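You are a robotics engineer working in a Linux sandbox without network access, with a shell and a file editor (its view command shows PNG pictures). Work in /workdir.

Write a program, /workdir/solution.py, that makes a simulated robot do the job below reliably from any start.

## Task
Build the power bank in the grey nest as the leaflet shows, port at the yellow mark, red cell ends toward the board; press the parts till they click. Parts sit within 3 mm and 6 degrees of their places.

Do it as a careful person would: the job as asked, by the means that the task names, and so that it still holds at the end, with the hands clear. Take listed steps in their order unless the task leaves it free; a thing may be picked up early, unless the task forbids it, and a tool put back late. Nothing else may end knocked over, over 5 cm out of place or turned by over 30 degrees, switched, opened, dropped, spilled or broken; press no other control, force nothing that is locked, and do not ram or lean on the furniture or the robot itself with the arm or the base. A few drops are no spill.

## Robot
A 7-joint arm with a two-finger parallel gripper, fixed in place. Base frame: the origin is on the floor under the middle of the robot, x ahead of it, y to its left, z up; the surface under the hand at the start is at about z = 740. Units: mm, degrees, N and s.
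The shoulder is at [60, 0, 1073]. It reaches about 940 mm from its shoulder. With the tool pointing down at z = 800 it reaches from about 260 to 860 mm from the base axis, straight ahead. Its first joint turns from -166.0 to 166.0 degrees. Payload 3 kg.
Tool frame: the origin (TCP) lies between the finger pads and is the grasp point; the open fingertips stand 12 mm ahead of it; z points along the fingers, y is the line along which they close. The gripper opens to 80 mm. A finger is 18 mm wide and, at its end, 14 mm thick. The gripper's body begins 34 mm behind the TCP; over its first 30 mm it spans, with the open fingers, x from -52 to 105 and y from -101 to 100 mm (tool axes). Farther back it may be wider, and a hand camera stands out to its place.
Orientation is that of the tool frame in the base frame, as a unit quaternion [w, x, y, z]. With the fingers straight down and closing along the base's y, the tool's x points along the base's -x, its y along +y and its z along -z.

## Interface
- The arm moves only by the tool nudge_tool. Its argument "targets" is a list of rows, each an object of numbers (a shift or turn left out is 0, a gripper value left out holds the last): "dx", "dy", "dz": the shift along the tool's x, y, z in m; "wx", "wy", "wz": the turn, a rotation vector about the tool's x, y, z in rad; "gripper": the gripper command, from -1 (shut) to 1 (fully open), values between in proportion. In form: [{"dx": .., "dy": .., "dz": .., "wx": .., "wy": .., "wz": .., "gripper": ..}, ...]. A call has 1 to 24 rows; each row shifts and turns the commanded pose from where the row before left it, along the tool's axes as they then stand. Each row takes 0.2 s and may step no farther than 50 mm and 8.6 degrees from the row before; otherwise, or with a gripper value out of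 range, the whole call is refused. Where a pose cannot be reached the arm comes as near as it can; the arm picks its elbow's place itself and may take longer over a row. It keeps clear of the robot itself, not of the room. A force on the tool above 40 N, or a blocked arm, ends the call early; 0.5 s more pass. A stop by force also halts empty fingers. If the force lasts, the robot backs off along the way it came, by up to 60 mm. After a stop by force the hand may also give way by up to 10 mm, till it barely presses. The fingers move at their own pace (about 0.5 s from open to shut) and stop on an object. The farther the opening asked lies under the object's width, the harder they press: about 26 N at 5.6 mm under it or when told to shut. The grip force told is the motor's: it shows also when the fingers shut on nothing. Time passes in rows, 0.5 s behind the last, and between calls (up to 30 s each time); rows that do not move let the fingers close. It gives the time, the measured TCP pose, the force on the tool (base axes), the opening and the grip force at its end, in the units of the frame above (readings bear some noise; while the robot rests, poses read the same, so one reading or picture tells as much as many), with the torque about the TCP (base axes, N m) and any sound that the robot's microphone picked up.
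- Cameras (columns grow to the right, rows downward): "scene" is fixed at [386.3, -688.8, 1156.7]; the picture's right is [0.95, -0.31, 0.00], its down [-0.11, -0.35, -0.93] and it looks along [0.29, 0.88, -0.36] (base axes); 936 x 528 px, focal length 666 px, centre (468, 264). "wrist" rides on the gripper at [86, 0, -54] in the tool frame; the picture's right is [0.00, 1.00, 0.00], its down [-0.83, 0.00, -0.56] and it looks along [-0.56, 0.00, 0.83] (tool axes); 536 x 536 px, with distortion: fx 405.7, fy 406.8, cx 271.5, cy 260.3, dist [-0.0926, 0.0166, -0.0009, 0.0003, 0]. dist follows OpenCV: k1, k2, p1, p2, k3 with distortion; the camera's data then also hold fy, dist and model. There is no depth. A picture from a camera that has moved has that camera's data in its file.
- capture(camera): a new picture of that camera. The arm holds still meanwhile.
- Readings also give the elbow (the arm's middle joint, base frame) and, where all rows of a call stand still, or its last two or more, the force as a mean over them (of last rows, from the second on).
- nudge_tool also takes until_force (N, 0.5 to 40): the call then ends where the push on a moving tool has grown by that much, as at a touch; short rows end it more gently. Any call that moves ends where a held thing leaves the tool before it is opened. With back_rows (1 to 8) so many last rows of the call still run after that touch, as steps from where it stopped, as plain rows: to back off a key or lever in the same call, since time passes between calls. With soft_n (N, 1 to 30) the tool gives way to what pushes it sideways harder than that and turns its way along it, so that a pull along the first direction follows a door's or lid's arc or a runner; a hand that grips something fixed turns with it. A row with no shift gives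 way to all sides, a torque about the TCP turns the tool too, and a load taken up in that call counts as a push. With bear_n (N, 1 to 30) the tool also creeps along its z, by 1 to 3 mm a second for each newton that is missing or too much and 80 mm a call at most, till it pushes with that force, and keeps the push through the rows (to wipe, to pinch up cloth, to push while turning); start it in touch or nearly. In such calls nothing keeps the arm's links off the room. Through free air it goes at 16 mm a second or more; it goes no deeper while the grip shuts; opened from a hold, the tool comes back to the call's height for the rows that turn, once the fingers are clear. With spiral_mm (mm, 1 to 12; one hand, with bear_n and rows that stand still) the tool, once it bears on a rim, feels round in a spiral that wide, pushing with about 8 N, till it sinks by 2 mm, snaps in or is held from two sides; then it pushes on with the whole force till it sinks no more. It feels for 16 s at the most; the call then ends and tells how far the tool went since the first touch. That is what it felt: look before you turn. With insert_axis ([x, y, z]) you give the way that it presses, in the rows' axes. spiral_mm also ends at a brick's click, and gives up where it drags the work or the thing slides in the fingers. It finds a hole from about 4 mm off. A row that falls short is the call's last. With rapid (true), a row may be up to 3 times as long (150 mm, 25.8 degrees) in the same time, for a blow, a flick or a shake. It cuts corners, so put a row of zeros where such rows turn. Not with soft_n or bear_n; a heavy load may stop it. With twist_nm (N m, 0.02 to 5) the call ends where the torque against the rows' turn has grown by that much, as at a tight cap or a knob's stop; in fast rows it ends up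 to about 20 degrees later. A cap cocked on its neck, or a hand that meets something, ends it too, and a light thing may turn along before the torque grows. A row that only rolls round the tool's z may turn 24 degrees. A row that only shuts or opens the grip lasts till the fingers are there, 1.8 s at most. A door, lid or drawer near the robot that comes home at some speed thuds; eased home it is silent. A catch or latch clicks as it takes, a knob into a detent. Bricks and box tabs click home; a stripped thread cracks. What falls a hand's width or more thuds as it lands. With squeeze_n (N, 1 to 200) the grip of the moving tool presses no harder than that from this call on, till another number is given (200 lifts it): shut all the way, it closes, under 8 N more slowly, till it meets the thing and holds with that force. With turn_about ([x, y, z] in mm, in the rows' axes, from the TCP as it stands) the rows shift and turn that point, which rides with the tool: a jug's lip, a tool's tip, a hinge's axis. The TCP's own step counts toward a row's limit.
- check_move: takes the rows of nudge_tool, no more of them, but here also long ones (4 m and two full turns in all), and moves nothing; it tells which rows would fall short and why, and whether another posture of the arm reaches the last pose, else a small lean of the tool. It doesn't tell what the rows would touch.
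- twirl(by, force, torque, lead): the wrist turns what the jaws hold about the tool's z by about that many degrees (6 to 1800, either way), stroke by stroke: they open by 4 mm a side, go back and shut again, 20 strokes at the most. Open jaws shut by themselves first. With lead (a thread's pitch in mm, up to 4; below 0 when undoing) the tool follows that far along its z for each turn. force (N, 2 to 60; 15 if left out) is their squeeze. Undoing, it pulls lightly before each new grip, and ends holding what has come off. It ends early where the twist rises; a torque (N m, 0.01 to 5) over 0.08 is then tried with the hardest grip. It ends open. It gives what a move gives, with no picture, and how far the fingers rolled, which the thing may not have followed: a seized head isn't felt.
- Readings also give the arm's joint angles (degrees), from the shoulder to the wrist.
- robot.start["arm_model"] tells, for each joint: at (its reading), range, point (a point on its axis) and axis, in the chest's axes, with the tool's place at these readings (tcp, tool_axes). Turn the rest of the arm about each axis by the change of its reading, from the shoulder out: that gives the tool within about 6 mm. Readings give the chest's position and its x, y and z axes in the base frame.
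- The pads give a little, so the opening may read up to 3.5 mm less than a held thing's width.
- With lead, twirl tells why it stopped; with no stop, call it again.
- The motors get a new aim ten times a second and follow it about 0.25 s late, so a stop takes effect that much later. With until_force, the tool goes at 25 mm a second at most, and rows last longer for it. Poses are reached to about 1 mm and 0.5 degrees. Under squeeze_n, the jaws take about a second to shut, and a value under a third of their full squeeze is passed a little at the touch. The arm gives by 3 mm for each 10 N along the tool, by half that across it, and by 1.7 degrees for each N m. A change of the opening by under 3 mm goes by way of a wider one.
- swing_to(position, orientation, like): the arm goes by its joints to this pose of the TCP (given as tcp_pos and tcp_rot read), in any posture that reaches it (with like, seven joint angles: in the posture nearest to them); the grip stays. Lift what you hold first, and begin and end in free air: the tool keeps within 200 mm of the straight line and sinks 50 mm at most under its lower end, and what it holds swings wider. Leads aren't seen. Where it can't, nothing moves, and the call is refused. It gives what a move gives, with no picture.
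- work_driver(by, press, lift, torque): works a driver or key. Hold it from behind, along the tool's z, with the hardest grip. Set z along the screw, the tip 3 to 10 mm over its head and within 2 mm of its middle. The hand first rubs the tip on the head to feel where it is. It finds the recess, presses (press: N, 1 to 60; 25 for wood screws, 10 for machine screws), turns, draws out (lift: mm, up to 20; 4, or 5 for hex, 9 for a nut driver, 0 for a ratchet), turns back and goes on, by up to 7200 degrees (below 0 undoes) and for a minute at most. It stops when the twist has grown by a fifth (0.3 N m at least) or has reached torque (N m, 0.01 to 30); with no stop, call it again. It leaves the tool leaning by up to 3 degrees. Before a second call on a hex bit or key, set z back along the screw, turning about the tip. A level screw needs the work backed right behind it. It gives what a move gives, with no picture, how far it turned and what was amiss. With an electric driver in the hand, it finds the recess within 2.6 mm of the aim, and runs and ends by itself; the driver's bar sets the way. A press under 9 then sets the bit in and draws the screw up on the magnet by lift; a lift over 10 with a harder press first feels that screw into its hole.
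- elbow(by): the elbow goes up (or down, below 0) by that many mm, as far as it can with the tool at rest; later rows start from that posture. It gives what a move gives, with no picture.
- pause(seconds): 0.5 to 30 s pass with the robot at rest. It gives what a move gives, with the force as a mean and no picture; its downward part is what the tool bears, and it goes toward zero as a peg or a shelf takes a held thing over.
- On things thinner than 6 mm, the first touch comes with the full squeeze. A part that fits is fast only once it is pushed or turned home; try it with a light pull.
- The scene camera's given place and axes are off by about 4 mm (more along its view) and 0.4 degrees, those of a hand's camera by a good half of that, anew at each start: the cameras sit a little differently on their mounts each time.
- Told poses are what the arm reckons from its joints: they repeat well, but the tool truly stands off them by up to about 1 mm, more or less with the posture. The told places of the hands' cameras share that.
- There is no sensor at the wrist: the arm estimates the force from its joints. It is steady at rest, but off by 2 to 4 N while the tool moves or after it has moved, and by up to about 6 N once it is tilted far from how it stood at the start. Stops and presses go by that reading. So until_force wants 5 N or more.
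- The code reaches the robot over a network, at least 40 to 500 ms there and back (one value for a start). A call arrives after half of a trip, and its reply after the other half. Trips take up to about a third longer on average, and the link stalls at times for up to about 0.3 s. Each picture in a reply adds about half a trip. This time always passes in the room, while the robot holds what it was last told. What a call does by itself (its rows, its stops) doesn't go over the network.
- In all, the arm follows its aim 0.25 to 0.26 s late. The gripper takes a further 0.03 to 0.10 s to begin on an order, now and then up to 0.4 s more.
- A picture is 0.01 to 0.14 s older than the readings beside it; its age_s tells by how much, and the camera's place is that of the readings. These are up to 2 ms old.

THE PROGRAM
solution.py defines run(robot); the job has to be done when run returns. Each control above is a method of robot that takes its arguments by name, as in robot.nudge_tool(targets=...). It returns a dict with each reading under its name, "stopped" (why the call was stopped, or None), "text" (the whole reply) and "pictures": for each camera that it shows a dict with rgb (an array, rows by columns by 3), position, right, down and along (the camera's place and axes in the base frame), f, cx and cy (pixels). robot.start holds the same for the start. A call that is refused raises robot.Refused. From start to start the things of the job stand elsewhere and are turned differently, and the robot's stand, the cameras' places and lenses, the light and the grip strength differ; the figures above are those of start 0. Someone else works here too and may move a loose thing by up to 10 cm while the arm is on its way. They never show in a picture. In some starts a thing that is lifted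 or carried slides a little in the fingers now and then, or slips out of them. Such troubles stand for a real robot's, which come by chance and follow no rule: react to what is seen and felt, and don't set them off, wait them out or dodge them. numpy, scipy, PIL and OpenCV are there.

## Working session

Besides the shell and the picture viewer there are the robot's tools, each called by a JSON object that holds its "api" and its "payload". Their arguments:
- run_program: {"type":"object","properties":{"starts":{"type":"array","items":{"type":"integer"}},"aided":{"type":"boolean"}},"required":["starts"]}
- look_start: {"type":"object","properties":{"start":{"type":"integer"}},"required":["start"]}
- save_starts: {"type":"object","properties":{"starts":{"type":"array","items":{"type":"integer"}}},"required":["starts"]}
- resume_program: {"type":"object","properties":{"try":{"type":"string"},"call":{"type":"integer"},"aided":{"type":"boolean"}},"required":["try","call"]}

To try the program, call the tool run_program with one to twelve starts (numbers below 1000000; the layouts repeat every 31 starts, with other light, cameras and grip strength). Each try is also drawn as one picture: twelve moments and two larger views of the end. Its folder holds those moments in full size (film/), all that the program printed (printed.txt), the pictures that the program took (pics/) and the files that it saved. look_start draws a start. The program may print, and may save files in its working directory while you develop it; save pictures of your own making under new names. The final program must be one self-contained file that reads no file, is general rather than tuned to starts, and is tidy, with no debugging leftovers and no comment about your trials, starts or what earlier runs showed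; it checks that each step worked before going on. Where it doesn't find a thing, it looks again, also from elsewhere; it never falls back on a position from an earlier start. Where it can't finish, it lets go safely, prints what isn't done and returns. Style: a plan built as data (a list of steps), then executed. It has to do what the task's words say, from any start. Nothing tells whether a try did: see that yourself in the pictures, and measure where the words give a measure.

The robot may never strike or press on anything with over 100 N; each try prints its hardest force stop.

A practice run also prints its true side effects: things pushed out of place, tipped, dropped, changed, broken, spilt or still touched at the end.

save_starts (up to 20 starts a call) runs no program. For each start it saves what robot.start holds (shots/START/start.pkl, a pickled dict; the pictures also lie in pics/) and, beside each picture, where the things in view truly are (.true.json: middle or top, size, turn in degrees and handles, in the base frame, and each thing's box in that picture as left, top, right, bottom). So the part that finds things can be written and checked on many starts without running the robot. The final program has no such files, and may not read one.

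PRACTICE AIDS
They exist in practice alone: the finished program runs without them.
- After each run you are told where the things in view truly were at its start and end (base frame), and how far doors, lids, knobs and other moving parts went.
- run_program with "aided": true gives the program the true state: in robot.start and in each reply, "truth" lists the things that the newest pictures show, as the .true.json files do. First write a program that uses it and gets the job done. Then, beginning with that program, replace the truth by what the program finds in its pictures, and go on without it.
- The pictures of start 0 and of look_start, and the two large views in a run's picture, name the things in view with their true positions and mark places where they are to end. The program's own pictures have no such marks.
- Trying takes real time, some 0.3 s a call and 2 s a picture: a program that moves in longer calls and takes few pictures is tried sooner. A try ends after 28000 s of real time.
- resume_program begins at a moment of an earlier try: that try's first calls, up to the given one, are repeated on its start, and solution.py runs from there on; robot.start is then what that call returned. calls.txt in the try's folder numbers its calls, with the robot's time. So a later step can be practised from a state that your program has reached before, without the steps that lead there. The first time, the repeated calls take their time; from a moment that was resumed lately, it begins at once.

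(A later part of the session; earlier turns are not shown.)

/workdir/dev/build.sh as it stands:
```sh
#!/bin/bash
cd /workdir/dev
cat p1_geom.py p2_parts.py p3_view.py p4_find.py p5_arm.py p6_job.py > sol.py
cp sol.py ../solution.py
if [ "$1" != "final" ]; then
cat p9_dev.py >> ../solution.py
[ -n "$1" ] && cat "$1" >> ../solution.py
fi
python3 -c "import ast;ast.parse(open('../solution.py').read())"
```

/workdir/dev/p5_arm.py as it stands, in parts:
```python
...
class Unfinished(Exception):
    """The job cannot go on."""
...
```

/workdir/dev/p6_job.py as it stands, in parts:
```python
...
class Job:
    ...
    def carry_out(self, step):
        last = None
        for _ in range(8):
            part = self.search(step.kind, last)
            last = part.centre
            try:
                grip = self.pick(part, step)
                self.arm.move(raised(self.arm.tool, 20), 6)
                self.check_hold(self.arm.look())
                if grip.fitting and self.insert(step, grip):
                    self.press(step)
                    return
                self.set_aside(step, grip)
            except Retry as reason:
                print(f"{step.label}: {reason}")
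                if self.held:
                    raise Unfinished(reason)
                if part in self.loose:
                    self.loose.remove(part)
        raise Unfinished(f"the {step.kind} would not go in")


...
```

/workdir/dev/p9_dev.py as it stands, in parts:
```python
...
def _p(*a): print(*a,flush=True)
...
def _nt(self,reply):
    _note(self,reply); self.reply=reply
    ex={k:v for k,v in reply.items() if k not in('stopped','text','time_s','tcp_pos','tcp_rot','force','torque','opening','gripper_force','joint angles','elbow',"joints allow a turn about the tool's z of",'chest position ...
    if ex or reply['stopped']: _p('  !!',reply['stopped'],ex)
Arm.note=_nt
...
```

```bash
cd /workdir; ls runs; cat runs/008_start3/printed.txt | cut -c1-260; cat dev/util.py; cat dev/ba.py
```

```text
002_start1
004_start0
005_start1
005_start13
006_start18
007_start1
007_start18
008_start3
  PIC 0 dbias [ 0.69 -1.3  -0.22]
  !! None {'mean force': [-1.1, -0.2, -0.87]}
  t2.7 travel n7 at [489.2, -191.1, 1029.2] err [-0.2, -0.0, -0.8, 0.3, 0.0, 0.1] F [-0.9, 0.1, -0.8] op 80.1 gf 0.1  J [-9.3, -4.2, -14.5, 127.6, -0.8, 68.5, 0.6]
  PIC 1 dbias [-0.63  0.3   0.25]
  !! None {'mean force': [-1.04, -0.54, -1.03]}
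  t5.6 travel n6 at [529.9, -16.6, 1029.6] err [0.1, -0.3, -0.4, -0.2, -0.2, 0.1] F [-1.1, -0.7, -0.9] op 80.1 gf 0.1  J [1.5, -3.9, -3.3, 127.4, -0.4, 68.3, 0.4]
  PIC 2 dbias [ 0.23 -0.27  0.08]
  !! None {'mean force': [-0.2, -0.59, -1.84]}
  t8.6 travel n6 at [501.9, 161.0, 1030.4] err [0.2, 0.2, 0.4, 0.1, 0.2, -0.2] F [-0.4, -0.9, -1.8] op 80.1 gf 0.0  J [12.3, -3.7, 7.8, 127.0, 0.6, 68.8, -0.1]
  PIC 3 dbias [ 0.29  0.09 -0.21]
  !! None {'mean force': [-1.21, 0.21, -0.19]}
  t11.6 travel n6 at [409.7, 314.8, 1030.9] err [0.4, 0.2, 0.9, 0.0, 0.1, 0.1] F [-1.1, 0.1, -0.3] op 80.1 gf 0.0  J [23.1, -4.0, 18.8, 127.1, 1.3, 68.7, -1.0]
  PIC 4 dbias [-0.62  0.24  0.24]
  !! None {'mean force': [-0.96, 0.09, -1.22]}
  !! None {'mean force': [-1.23, -0.16, -1.55]}
  t18.6 travel n22 at [697.3, 190.4, 889.8] err [-0.2, -0.2, 0.0, 0.4, -0.2, -0.3] F [-1.3, 0.0, -1.5] op 80.1 gf 0.0  J [-0.5, 30.4, 18.1, 108.8, -18.7, 33.1, -157.2]
  PIC 5 dbias [ 0.35 -0.25 -0.33]
  !! None {'mean force': [-0.33, 0.38, -0.8]}
  t23.0 travel n13 at [685.8, 162.5, 859.4] err [-0.1, -0.2, -0.1, -0.1, 0.1, -0.1] F [-0.4, 0.3, -0.7] op 80.1 gf 0.2  J [10.9, 32.6, 4.1, 105.1, -3.2, 42.4, -90.3]
  PIC 6 dbias [0.43 0.23 0.17]
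  !! None {'mean force': [-1.49, 0.01, -1.78]}
  t27.8 travel n15 at [626.7, 172.0, 849.0] err [0.6, -0.3, 0.2, -0.1, -0.2, 0.1] F [-1.8, 0.0, -1.9] op 80.1 gf 0.0  J [30.4, 24.5, -11.5, 128.4, 16.4, 12.9, -12.1]
  PIC 7 dbias [-0.07  0.16 -0.13]
  !! None {'mean force': [-0.8, 0.31, -0.26]}
  t30.9 travel n7 at [695.7, 193.4, 879.6] err [-0.9, -0.5, -0.6, -0.0, 0.2, 0.0] F [-0.6, 0.4, -0.6] op 80.1 gf 0.1  J [25.6, 50.8, -13.2, 68.0, 9.4, 87.5, -4.7]
  PIC 8 dbias [-0.17 -0.51  0.15]
  !! None {'mean force': [-0.7, 0.04, -0.71]}
  t35.7 travel n15 at [669.3, 213.5, 859.5] err [1.1, 0.5, -0.0, 0.3, -0.1, 0.1] F [-0.6, 0.2, -0.9] op 80.1 gf 0.0  J [45.9, 36.3, -28.9, 104.8, 24.3, 44.9, 72.2]
  PIC 9 dbias [-0.21  0.49  0.29]
CAL [680.65, 188.51, 741.11] yaw -89.99 tilt 0.1 [ 1.1  -1.9   7.62 -0.29 -0.08 -0.04] 0.8
SURVEY 
   upper shell [765.56, -22.28, 740.27] yaw 93.61 tilt 0.1 
   display [572.32, -120.08, 740.75] yaw 153.38 tilt 0.1 
   board [571.09, 84.35, 740.02] yaw -95.31 tilt 0.0 
   button [553.03, 191.99, 739.54] yaw 8.79 tilt 0.0 
   lower shell [575.08, 407.76, 738.87] yaw -136.17 tilt 0.1 
   cell [788.65, 203.57, 746.75] yaw -89.26 tilt 0.7 
   cell [714.61, 319.67, 747.27] yaw 159.03 tilt 0.5 
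   leaflet ('[874.68, 237.35, 740.0] yaw 7.72 tilt 0.0', array([  -1.       , -211.5646698,    0.       ]), array([195.        , 218.79958649, 267.        ])) clutter [[641.0, -111.0], [567.0, -523.0], [642.0, -112.0], [752.0, 406.0], [751.0, 408.0]]
  !! None {'mean force': [-1.82, -0.6, -1.77]}
  t43.9 travel n16 at [575.3, 407.7, 803.7] err [0.2, -0.1, 0.8, -0.2, 0.3, -0.4] F [-1.6, -0.7, -1.9] op 64.9 gf 0.0  J [42.5, 40.4, -4.4, 101.3, 4.5, 38.7, -7.9]
  PIC 10 dbias [ 0.4  -0.25 -0.16]
    fit measure lower shell q 0.97 d [-0.34 -1.38  1.69 -0.17  0.08 -0.05] -> [574.73, 406.36, 740.56] yaw -136.21 tilt 0.1
  !! None {'mean force': [-0.73, -0.35, -0.36]}
  t46.9 pick n4 at [574.8, 407.2, 772.9] err [0.1, 0.8, 0.4, 0.2, -0.1, 0.3] F [-0.9, -0.3, -0.3] op 64.9 gf 0.0 {'until_force': 10}
  !! None {'mean force': [0.03, -0.2, -1.33]}
  t48.4 trim n1 at [574.9, 406.1, 772.1] err [0.2, -0.3, -0.4, 0.2, -0.1, -0.4] F [0.0, -0.3, -1.4] op 64.9 gf 0.0 
  PIC 11 dbias [-0.41  0.08 -0.38]
    fit measure lower shell q 0.92 d [-0.13 -0.05 -0.1   0.14  0.03  0.  ] -> [574.6, 406.33, 740.45] yaw -136.21 tilt 0.1
  !! None {'mean force': [-0.65, -0.87, -1.18]}
  t50.9 pick n2 at [574.7, 406.2, 756.5] err [0.1, -0.1, 0.0, 0.1, -0.1, 0.3] F [-0.7, -0.7, -1.0] op 64.9 gf 0.1 {'until_force': 10}
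  PIC 12 dbias [-0.07  0.02  0.11]
    fit measure lower shell q 0.91 d [-0.03  0.03 -0.02  0.04  0.02  0.01] -> [574.56, 406.37, 740.44] yaw -136.20 tilt 0.1
  !! None {'mean force': [-0.49, -0.7, -1.05]}
  t53.2 pick n0 at [574.6, 406.2, 756.5] err [] F [-0.3, -0.8, -1.2] op 52.0 gf 41.1 
PICKED lower shell lean [ 0.  -0.1] turn 6 stretch 578 fitting True
  !! None {'mean force': [-0.83, -0.09, -1.34]}
  t55.3 carry_out n4 at [574.2, 406.5, 776.3] err [-0.4, 0.3, -0.2, 0.0, -0.0, -0.0] F [-1.0, -0.1, -1.4] op 52.0 gf 40.6 
  PIC 13 dbias [ 0.18 -0.3   0.28]
    fit check_hold lower shell q 0.89 d [-0.01  0.09 -0.08 -0.01  0.02  0.12] -> [574.38, 406.33, 760.5] yaw -136.12 tilt 0.0
  t56.8 travel n1 at [574.9, 406.3, 789.9] err [0.5, 0.1, -0.2, 0.0, -0.1, 0.0] F [-1.2, 0.5, -1.3] op 52.0 gf 40.6  J [43.4, 41.8, -5.3, 101.4, 5.8, 37.0, -9.3]
  !! stopped in row 8: the held thing left the tool; the commanded pose is now the measured one {'stopped in row 8': 'the held thing left the tool; the commanded pose is now the measured one'}
  t59.0 travel n8 at [667.7, 214.5, 791.5] err [-13.1, 26.0, 1.2, -0.3, -0.0, -5.8] F [-0.7, -2.3, -1.8] op 0.0 gf 32.0  J [17.7, 40.0, 2.0, 104.3, -2.7, 35.9, -62.9]
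lower shell into the nest: stopped in row 8: the held thing left the tool; the commanded pose is now the measured one
Stopped: stopped in row 8: the held thing left the tool; the commanded pose is now the measured one. Not done: lower shell into the nest, first cell, second cell, circuit board, display module, upper shell, push button.
import cv2,numpy as np,pickle
def load(run,name='log.pkl'): return pickle.load(open(f'/workdir/runs/{run}/{name}','rb'))
def proj(p,X):
    X=np.atleast_2d(X)-p['position']; c=np.stack([X@p['right'],X@p['down'],X@p['along']],-1)
    x=c[:,0]/c[:,2]; y=c[:,1]/c[:,2]; k1,k2,p1,p2,k3=p.get('dist',np.zeros(5)); r=x*x+y*y; s=1+k1*r+k2*r*r+k3*r**3
    return np.stack([p['f']*(x*s+2*p1*x*y+p2*(r+2*x*x))+p['cx'],p.get('fy',p['f'])*(y*s+p1*(r+2*y*y)+2*p2*x*y)+p['cy']],-1)
def crop(p,c,h,size,gamma=0.7):
    u,v=c
    M=np.array([[size/(2*h),0,-(u-h)*size/(2*h)],[0,size/(2*h),-(v-h)*size/(2*h)]])
    im=cv2.warpAffine(p['rgb'][:,:,::-1],M,(size,size),flags=cv2.INTER_CUBIC)
    return (255*(im/255.)**gamma).astype(np.uint8)
def sheet(ims,cols,name='a'):
    ims=list(ims)
    while len(ims)%cols: ims.append(np.zeros_like(ims[0]))
    cv2.imwrite(f'/workdir/dev/{name}.png',np.vstack([np.hstack(ims[i:i+cols]) for i in range(0,len(ims),cols)]))
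def rect(p,c,yaw,z,hx,hy,s,grid=5,gamma=0.7):
    xs=np.arange(-hx,hx,1/s); ys=np.arange(hy,-hy,-1/s); X,Y=np.meshgrid(xs,ys); a=np.radians(yaw)
    P=np.stack([c[0]+X*np.cos(a)-Y*np.sin(a),c[1]+X*np.sin(a)+Y*np.cos(a),np.full_like(X,z)],-1).reshape(-1,3)
    uv=proj(p,P).reshape(*X.shape,2).astype(np.float32)
    im=cv2.remap(np.ascontiguousarray(p['rgb'][:,:,::-1]),uv[...,0],uv[...,1],cv2.INTER_CUBIC); im=(255*(im/255.)**gamma).astype(np.uint8)
    ov=im.copy()
    for x in range(-int(hx//grid)*grid,int(hx),grid):
        cv2.line(ov,(int((x+hx)*s),0),(int((x+hx)*s),9999),(255,255,255),1)
        if x%(2*grid)==0: cv2.putText(im,str(x),(int((x+hx)*s)-8,12),0,0.4,(0,255,255),1)
    for y in range(-int(hy//grid)*grid,int(hy),grid):
        cv2.line(ov,(0,int((hy-y)*s)),(9999,int((hy-y)*s)),(255,255,255),1)
        if y%(2*grid)==0: cv2.putText(im,str(y),(2,int((hy-y)*s)+4),0,0.4,(0,255,255),1)
    return cv2.addWeighted(im,0.8,ov,0.2,0)
from models_dev import *
from util import load,sheet
from scipy.optimize import least_squares
def corners(B): return np.vstack([c for b in B for c in (b[0],*[q[0] for q in b[2:]])])
def draw(o,T,size=440,half=None):
    v=o.view; px=v.project(apply(T,o.points)); c=(px.min(0)+px.max(0))/2; h=half or (px.max(0)-px.min(0)).max()/2+10; s=size/2/h
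    im=cv2.warpAffine(v.image[:,:,::-1],np.array([[s,0,-(c[0]-h)*s],[0,s,-(c[1]-h)*s]]),(size,size),flags=cv2.INTER_CUBIC)
    im=(255*(np.clip(im,0,255)/255)**.7).astype(np.uint8); e=o.errors(T)
    for p,w,ee in zip(px,o.weights,e):
        cv2.circle(im,tuple(int(x) for x in (p-c+h)*s*16),14,(0,0,255) if w==0 else (0,255,255) if abs(ee)<.7 else (255,0,255),-1,cv2.LINE_AA,4)
    return im
def bundle(items,fixed=(),reaches=(10,7,5,3,2.5,2,2),he0=np.zeros(6),he_sig=(3,3,3,.4,.4,.4),psig=1.5,vs=(.25,.06)):
    """items: (fn, params, T, views)"""
    he=he0.copy(); items=[[f,dict(p),T,vs_,dict(p)] for f,p,T,vs_ in items]
    views=list({id(v):v for it in items for v in it[3]}.values()); dv={id(v):np.zeros(6) for v in views}
    for n,reach in enumerate(reaches):
        for v in views: v.camera=v.told@twist(he+dv[id(v)])
        O=[]
        for f,p,T,vv,_ in items:
            sh=Shape(f(p)); O.append([Outline(v,sh,T) for v in vv]); O[-1]=[o for o in O[-1] if len(o.points)]
            for o in O[-1]: o.search(T,reach)
        keys=[[k for k in it[1] if k not in fixed] if n>=2 else [] for it in items]
        nv=6*len(views) if n>=2 else 0
        def unpack(x):
            i=6+nv; out=[]
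            for it,ks in zip(items,keys):
                T=it[2]@shift(x[i],x[i+1])@turn(Z,x[i+2]); i+=3; p=dict(it[1]); p.update(zip(ks,x[i:i+len(ks)])); i+=len(ks); out.append((p,T))
            return out
        def res(x,raw=False):
            for j,v in enumerate(views): v.camera=v.told@twist(x[:6]+(x[6+6*j:12+6*j] if nv else 0))
            r=[]; pr=[(x[:6]-he0)/he_sig,x[6:6+nv]/np.tile([vs[0]]*3+[vs[1]]*3,nv//6)]
            for it,ks,(p,T),oo in zip(items,keys,unpack(x),O):
                V=corners(it[0](p))
                for o in oo:
                    o.points=V[o.pairs[:,0]]*(1-o.share[:,None])+V[o.pairs[:,1]]*o.share[:,None]
                    e=o.errors(T); s=reach/4
                    r.append(e[o.weights>0] if raw else o.weights*np.sign(e)*s*np.sqrt(np.log1p((e/s)**2)))
                pr.append(np.array([(p[k]-it[4][k])/psig for k in ks]))
            return np.concatenate(r) if raw else np.concatenate(r+pr)
        x0=np.concatenate([he]+([dv[id(v)] for v in views] if nv else [])+[np.r_[0,0,0,[it[1][k] for k in ks]] for it,ks in zip(items,keys)])
        x=least_squares(res,x0,max_nfev=6,diff_step=None).x; e=res(x,True); he=x[:6]
        if nv:
            for j,v in enumerate(views): dv[id(v)]=x[6+6*j:12+6*j]
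        for it,(p,T) in zip(items,unpack(x)): it[1],it[2]=p,T
    print('he',he.round(2),'mad px',np.median(abs(e)).round(3),'per view sd',np.std(list(dv.values()),0).round(2))
    for it in items: print(it[0].__name__,it[2][:3,3].round(2),heading(it[2]).round(2),{k:round(float(v),2) for k,v in it[1].items()})
    return items,O,he
def views(run,tag): return [View(o['pictures']['wrist']) for o in load(run) if o['tag']==tag]
def at(x,y,yaw,z=0): return shift(x,y,740+z)@turn(Z,yaw)
```

View /workdir/start0/pics/000_scene.png

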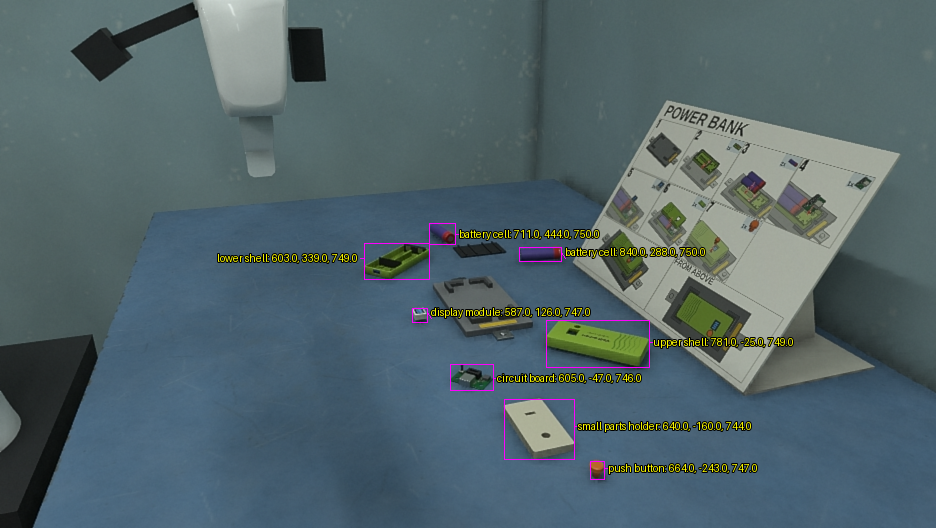

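```bash
cd /workdir/dev; python3 - <<'E'
s=open('p9_dev.py').read()
s=s.replace("'arm_model','taken')","'arm_model','taken','mean force')")
s=s.replace("if ex or reply['stopped']: _p('  !!',reply['stopped'],ex)","if ex or reply['stopped']: _p('  !!',ex or reply['stopped'])")
open('p9_dev.py','w').write(s)
s=open('p6_job.py').read()
s=s.replace("""                if self.held:
                    raise Unfinished(reason)
""","""                if self.held and self.arm.opening < 3:
                    self.held = None
                if self.held:
                    raise Unfinished(reason)
""")
open('p6_job.py','w').write(s)
E
./build.sh
```

```text
(no output)
```

{"api": "run_program", "payload": {"starts": [1,18]}}

```text
start 1: the program ran to its end; ended at 451 s after 280 calls; force stops 0; side effects: none; picture: runs/009_start1/film.png
truly, at the start (base frame, mm): lower shell middle [512.0, 296.0, 749.0], turned -59.0 degrees; circuit board middle [578.0, 23.0, 746.0], turned -138.0 degrees; battery cell middle [763.0, 316.0, 750.0], turned 67.0 degrees; battery cell middle [800.0, 186.0, 750.0], turned 106.0 degrees; display module middle [755.0, 50.0, 747.0], turned -131.0 degrees; upper shell middle [734.0, -115.0, 749.0], turned -112.0 degrees; push button middle [795.0, 63.0, 747.0], turned 34.0 degrees
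truly, at the end (base frame, mm): lower shell middle [680.0, 190.0, 759.0], turned -90.0 degrees; battery cell middle [668.0, 205.0, 763.0], turned -90.0 degrees; battery cell middle [693.0, 205.0, 763.0], turned -90.0 degrees; display module middle [680.0, 157.0, 766.0], turned -90.0 degrees; upper shell middle [681.0, 190.0, 769.0], turned -90.0 degrees; push button middle [664.0, 158.0, 776.0], turned 75.0 degrees; small parts holder middle [640.0, -110.0, 744.0], turned -90.0 degrees; cell rest middle [755.0, 410.0, 743.0], turned -90.0 degrees; power bank leaflet middle [967.0, 164.0, 873.0], turned -86.0 degrees
, -0.4] F [-1.0, 1.5, -0.5] op 11.5 gf 30.7  J [24.5, 35.2, -9.6, 109.6, 5.8, 36.3, -77.6]
  PIC 78 dbias [ 0.12  0.22 -0.27]
    fit check_hold button q 0.98 d [-0.03  0.09  0.12 -0.64 -0.56  0.  ] -> [662.26, 159.51, 792.04] yaw 44.52 tilt 0.4
    fit measure_build whole q 0.76 d [-0.02  0.27  0.5   0.23  0.17  0.17] -> [678.66, 190.19, 750.17] yaw -89.88 tilt 0.6
  t422.7 insert n3 at [661.9, 159.0, 801.5] err [-0.2, 0.6, 0.2, 0.1, -0.1, 0.2] F [-1.2, -0.1, 1.3] op 11.5 gf 31.0 {'until_force': 8}
  PIC 79 dbias [-0.11 -0.3  -0.16]
    fit check_hold button q 0.97 d [ 0.27  0.04 -0.2  -0.44  0.58 -0.  ] -> [661.69, 158.31, 780.29] yaw 45.34 tilt 0.2
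    fit measure_build whole q 0.70 d [ 0.04 -0.06 -0.11  0.05  0.17  0.02] -> [678.68, 190.14, 750.06] yaw -89.85 tilt 0.5
  t424.8 trim n1 at [662.6, 158.1, 798.9] err [0.5, -0.4, -0.1, 0.2, 0.1, 0.2] F [0.3, 0.6, 2.7] op 11.5 gf 30.9 
  t426.2 trim n1 at [661.9, 158.5, 798.7] err [-0.2, 0.0, -0.3, -0.2, -0.1, -0.3] F [0.3, 1.7, 2.5] op 11.5 gf 30.8 
  t429.2 insert n9 at [662.4, 158.4, 791.4] err [0.3, -0.1, 0.9, -0.2, -0.1, 0.2] F [-1.3, 1.1, 0.6] op 11.5 gf 31.2 {'until_force': 12}
  PIC 80 dbias [-0.03  0.26  0.08]
  t431.0 let_go n0 at [662.2, 158.6, 790.6] err [] F [-2.3, 0.8, 0.9] op 18.5 gf 0.1 
  t433.1 let_go n4 at [662.3, 158.2, 815.4] err [0.1, -0.4, -0.2, -0.0, -0.0, -0.0] F [-1.3, 0.2, -0.3] op 18.5 gf 0.1 
  t434.7 travel n2 at [662.2, 158.6, 825.0] err [0.2, 0.4, 0.7, -0.4, 0.1, 0.2] F [0.5, 1.7, 1.7] op 0.0 gf 21.8  J [23.6, 33.5, -9.1, 110.4, 7.8, 36.9, -80.5]
  PIC 81 dbias [ 0.06 -0.54  0.18]
  t437.1 press n3 at [661.5, 157.5, 801.4] err [-0.5, -0.7, 0.0, -0.1, -0.2, -0.3] F [0.6, 1.3, 2.4] op 0.0 gf 21.6 {'until_force': 10}
  t438.6 trim n1 at [661.9, 159.2, 801.3] err [-0.1, 1.0, -0.1, 0.3, 0.0, 0.2] F [0.6, 0.4, 1.8] op 0.0 gf 21.9 
  t440.0 trim n1 at [662.4, 158.0, 801.3] err [0.4, -0.2, -0.1, -0.4, 0.1, -0.3] F [0.4, 0.7, 1.5] op 0.0 gf 21.7 
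  t441.4 trim n1 at [662.0, 157.8, 801.3] err [0.0, -0.4, -0.1, 0.3, 0.0, 0.2] F [0.5, 1.2, 1.8] op 0.0 gf 21.8 
  !! {'heard': 'snap'}
  t446.2 press n18 at [662.5, 158.5, 795.0] err [0.5, 0.3, 11.6, 0.2, -0.1, 0.2] F [-8.1, 0.0, 24.8] op 0.0 gf 20.9 {'until_force': 30.0}
  t448.5 press n5 at [661.2, 157.5, 817.6] err [-0.8, -0.7, -11.8, -0.3, -0.0, -0.3] F [-0.7, 0.9, -1.0] op 0.0 gf 21.7 
  t450.3 press n0 at [661.2, 157.5, 817.6] err [] F [-0.7, 0.7, -0.7] op 59.6 gf 0.1 
  PIC 82 dbias [-0.07  0.3  -0.1 ]
DONE push button clicks 0 cpu 13

start 18: the program ran to its end; ended at 609 s after 326 calls; force stops 0; side effects: none; picture: runs/009_start18/film.png
truly, at the start (base frame, mm): lower shell middle [590.0, 22.0, 749.0], turned -22.0 degrees; circuit board middle [674.0, -99.0, 746.0], turned 109.0 degrees; battery cell middle [642.0, 228.0, 750.0], turned 20.0 degrees; battery cell middle [839.0, 219.0, 750.0], turned 70.0 degrees; display module middle [795.0, -26.0, 747.0], turned -127.0 degrees; upper shell middle [486.0, -155.0, 749.0], turned -137.0 degrees; push button middle [761.0, -278.0, 747.0], turned 61.0 degrees
truly, at the end (base frame, mm): lower shell middle [731.0, 89.0, 759.0], turned -90.0 degrees; battery cell middle [743.0, 105.0, 763.0], turned -90.0 degrees; display module middle [730.0, 57.0, 766.0], turned -89.0 degrees; upper shell middle [731.0, 90.0, 770.0], turned -90.0 degrees; push button middle [714.0, 58.0, 778.0], turned 140.0 degrees; cell rest middle [805.0, 310.0, 743.0], turned -90.0 degrees; small parts holder middle [690.0, -210.0, 744.0], turned -90.0 degrees; power bank leaflet middle [1015.0, -1.0, 873.0], turned -88.0 degrees
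[-0.04  0.08 -0.12]
    fit check_hold button q 0.92 d [-0.15 -0.04  0.16  0.33  0.63 -0.  ] -> [713.67, 58.08, 793.66] yaw 59.81 tilt 1.0
    fit measure_build whole q 0.47 d [ 0.09 -0.41  1.73  0.5   1.    0.03] -> [729.75, 89.42, 751.71] yaw -89.94 tilt 0.5
  t573.0 insert n3 at [713.8, 56.4, 803.5] err [0.2, -0.4, -0.3, -0.1, -0.2, 0.1] F [-0.6, -0.4, 3.2] op 11.5 gf 21.3 {'until_force': 8}
  PIC 90 dbias [-0.12 -0.15  0.28]
    fit check_hold button q 0.92 d [ 0.13  0.05 -0.1  -0.36  0.1   0.  ] -> [713.31, 56.77, 781.86] yaw 75.18 tilt 0.6
    fit measure_build whole q 0.61 d [ 0.62 -0.   -0.42  0.06  0.98  0.05] -> [730.21, 89.43, 751.3] yaw -89.90 tilt 1.3
  t575.7 trim n1 at [714.8, 56.4, 801.7] err [0.0, -0.4, 0.2, -0.1, 0.1, 0.0] F [-1.9, 0.3, 2.2] op 11.5 gf 20.7 
  t577.5 trim n1 at [715.0, 57.8, 801.4] err [0.2, 1.0, -0.1, -0.1, 0.1, 0.0] F [-1.6, -0.2, 1.5] op 11.5 gf 20.7 
  t579.1 trim n1 at [715.1, 56.6, 801.8] err [0.3, -0.2, 0.3, 0.3, -0.1, 0.0] F [-0.6, -0.7, 2.9] op 11.5 gf 21.2 
  t580.8 trim n1 at [713.8, 57.1, 801.5] err [-1.0, 0.3, 0.0, -0.1, 0.1, 0.0] F [-0.5, -0.2, 2.4] op 11.5 gf 20.8 
  t582.5 trim n1 at [714.7, 56.6, 801.6] err [-0.1, -0.2, 0.1, -0.1, 0.1, 0.0] F [-0.8, -0.9, 2.5] op 11.5 gf 20.9 
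  t586.5 insert n13 at [715.4, 56.9, 793.7] err [0.6, 0.1, 4.2, 0.4, -0.3, 0.0] F [-3.7, 1.9, 10.5] op 11.5 gf 20.9 {'until_force': 12}
  PIC 91 dbias [ 0.19  0.46 -0.27]
  t589.4 let_go n0 at [715.5, 57.2, 793.4] err [] F [-0.3, 1.0, 2.3] op 17.7 gf 0.0 
  t591.9 let_go n4 at [715.2, 57.3, 813.9] err [-0.3, 0.1, -4.5, -0.0, 0.0, 0.0] F [-0.5, 0.5, 2.5] op 17.7 gf 0.1 
  t593.7 travel n2 at [714.2, 57.5, 826.2] err [-0.2, 0.1, 0.2, -0.3, -0.0, 0.1] F [-0.9, 0.3, 2.3] op 0.0 gf 16.6  J [13.1, 37.9, -8.6, 102.1, 7.6, 40.6, -89.6]
  PIC 92 dbias [ 0.13 -0.12  0.07]
  t596.7 press n3 at [714.1, 57.4, 803.1] err [-0.3, -0.0, 0.1, 0.0, -0.5, -0.0] F [-0.8, 0.6, 2.6] op 0.0 gf 16.0 {'until_force': 10}
  t598.5 trim n1 at [714.2, 57.4, 802.3] err [-0.2, -0.0, -0.7, 0.2, 0.0, -0.0] F [-0.2, 1.3, 1.6] op 0.0 gf 17.1 
  !! {'heard': 'snap'}
  t603.5 press n18 at [715.1, 57.1, 796.9] err [0.7, -0.3, 11.9, 0.2, -0.2, -0.0] F [-11.4, 0.6, 27.5] op 0.0 gf 16.5 {'until_force': 30.0}
  t605.9 press n5 at [714.3, 57.9, 818.5] err [-0.1, 0.5, -12.5, -0.4, 0.2, -0.0] F [-1.0, 0.3, 0.0] op 0.0 gf 16.6 
  t608.0 press n0 at [714.3, 58.0, 818.4] err [] F [-1.1, 0.4, -0.1] op 60.1 gf 0.0 
  PIC 93 dbias [ 0.15 -0.39 -0.08]
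DONE push button clicks 0 cpu 15
```

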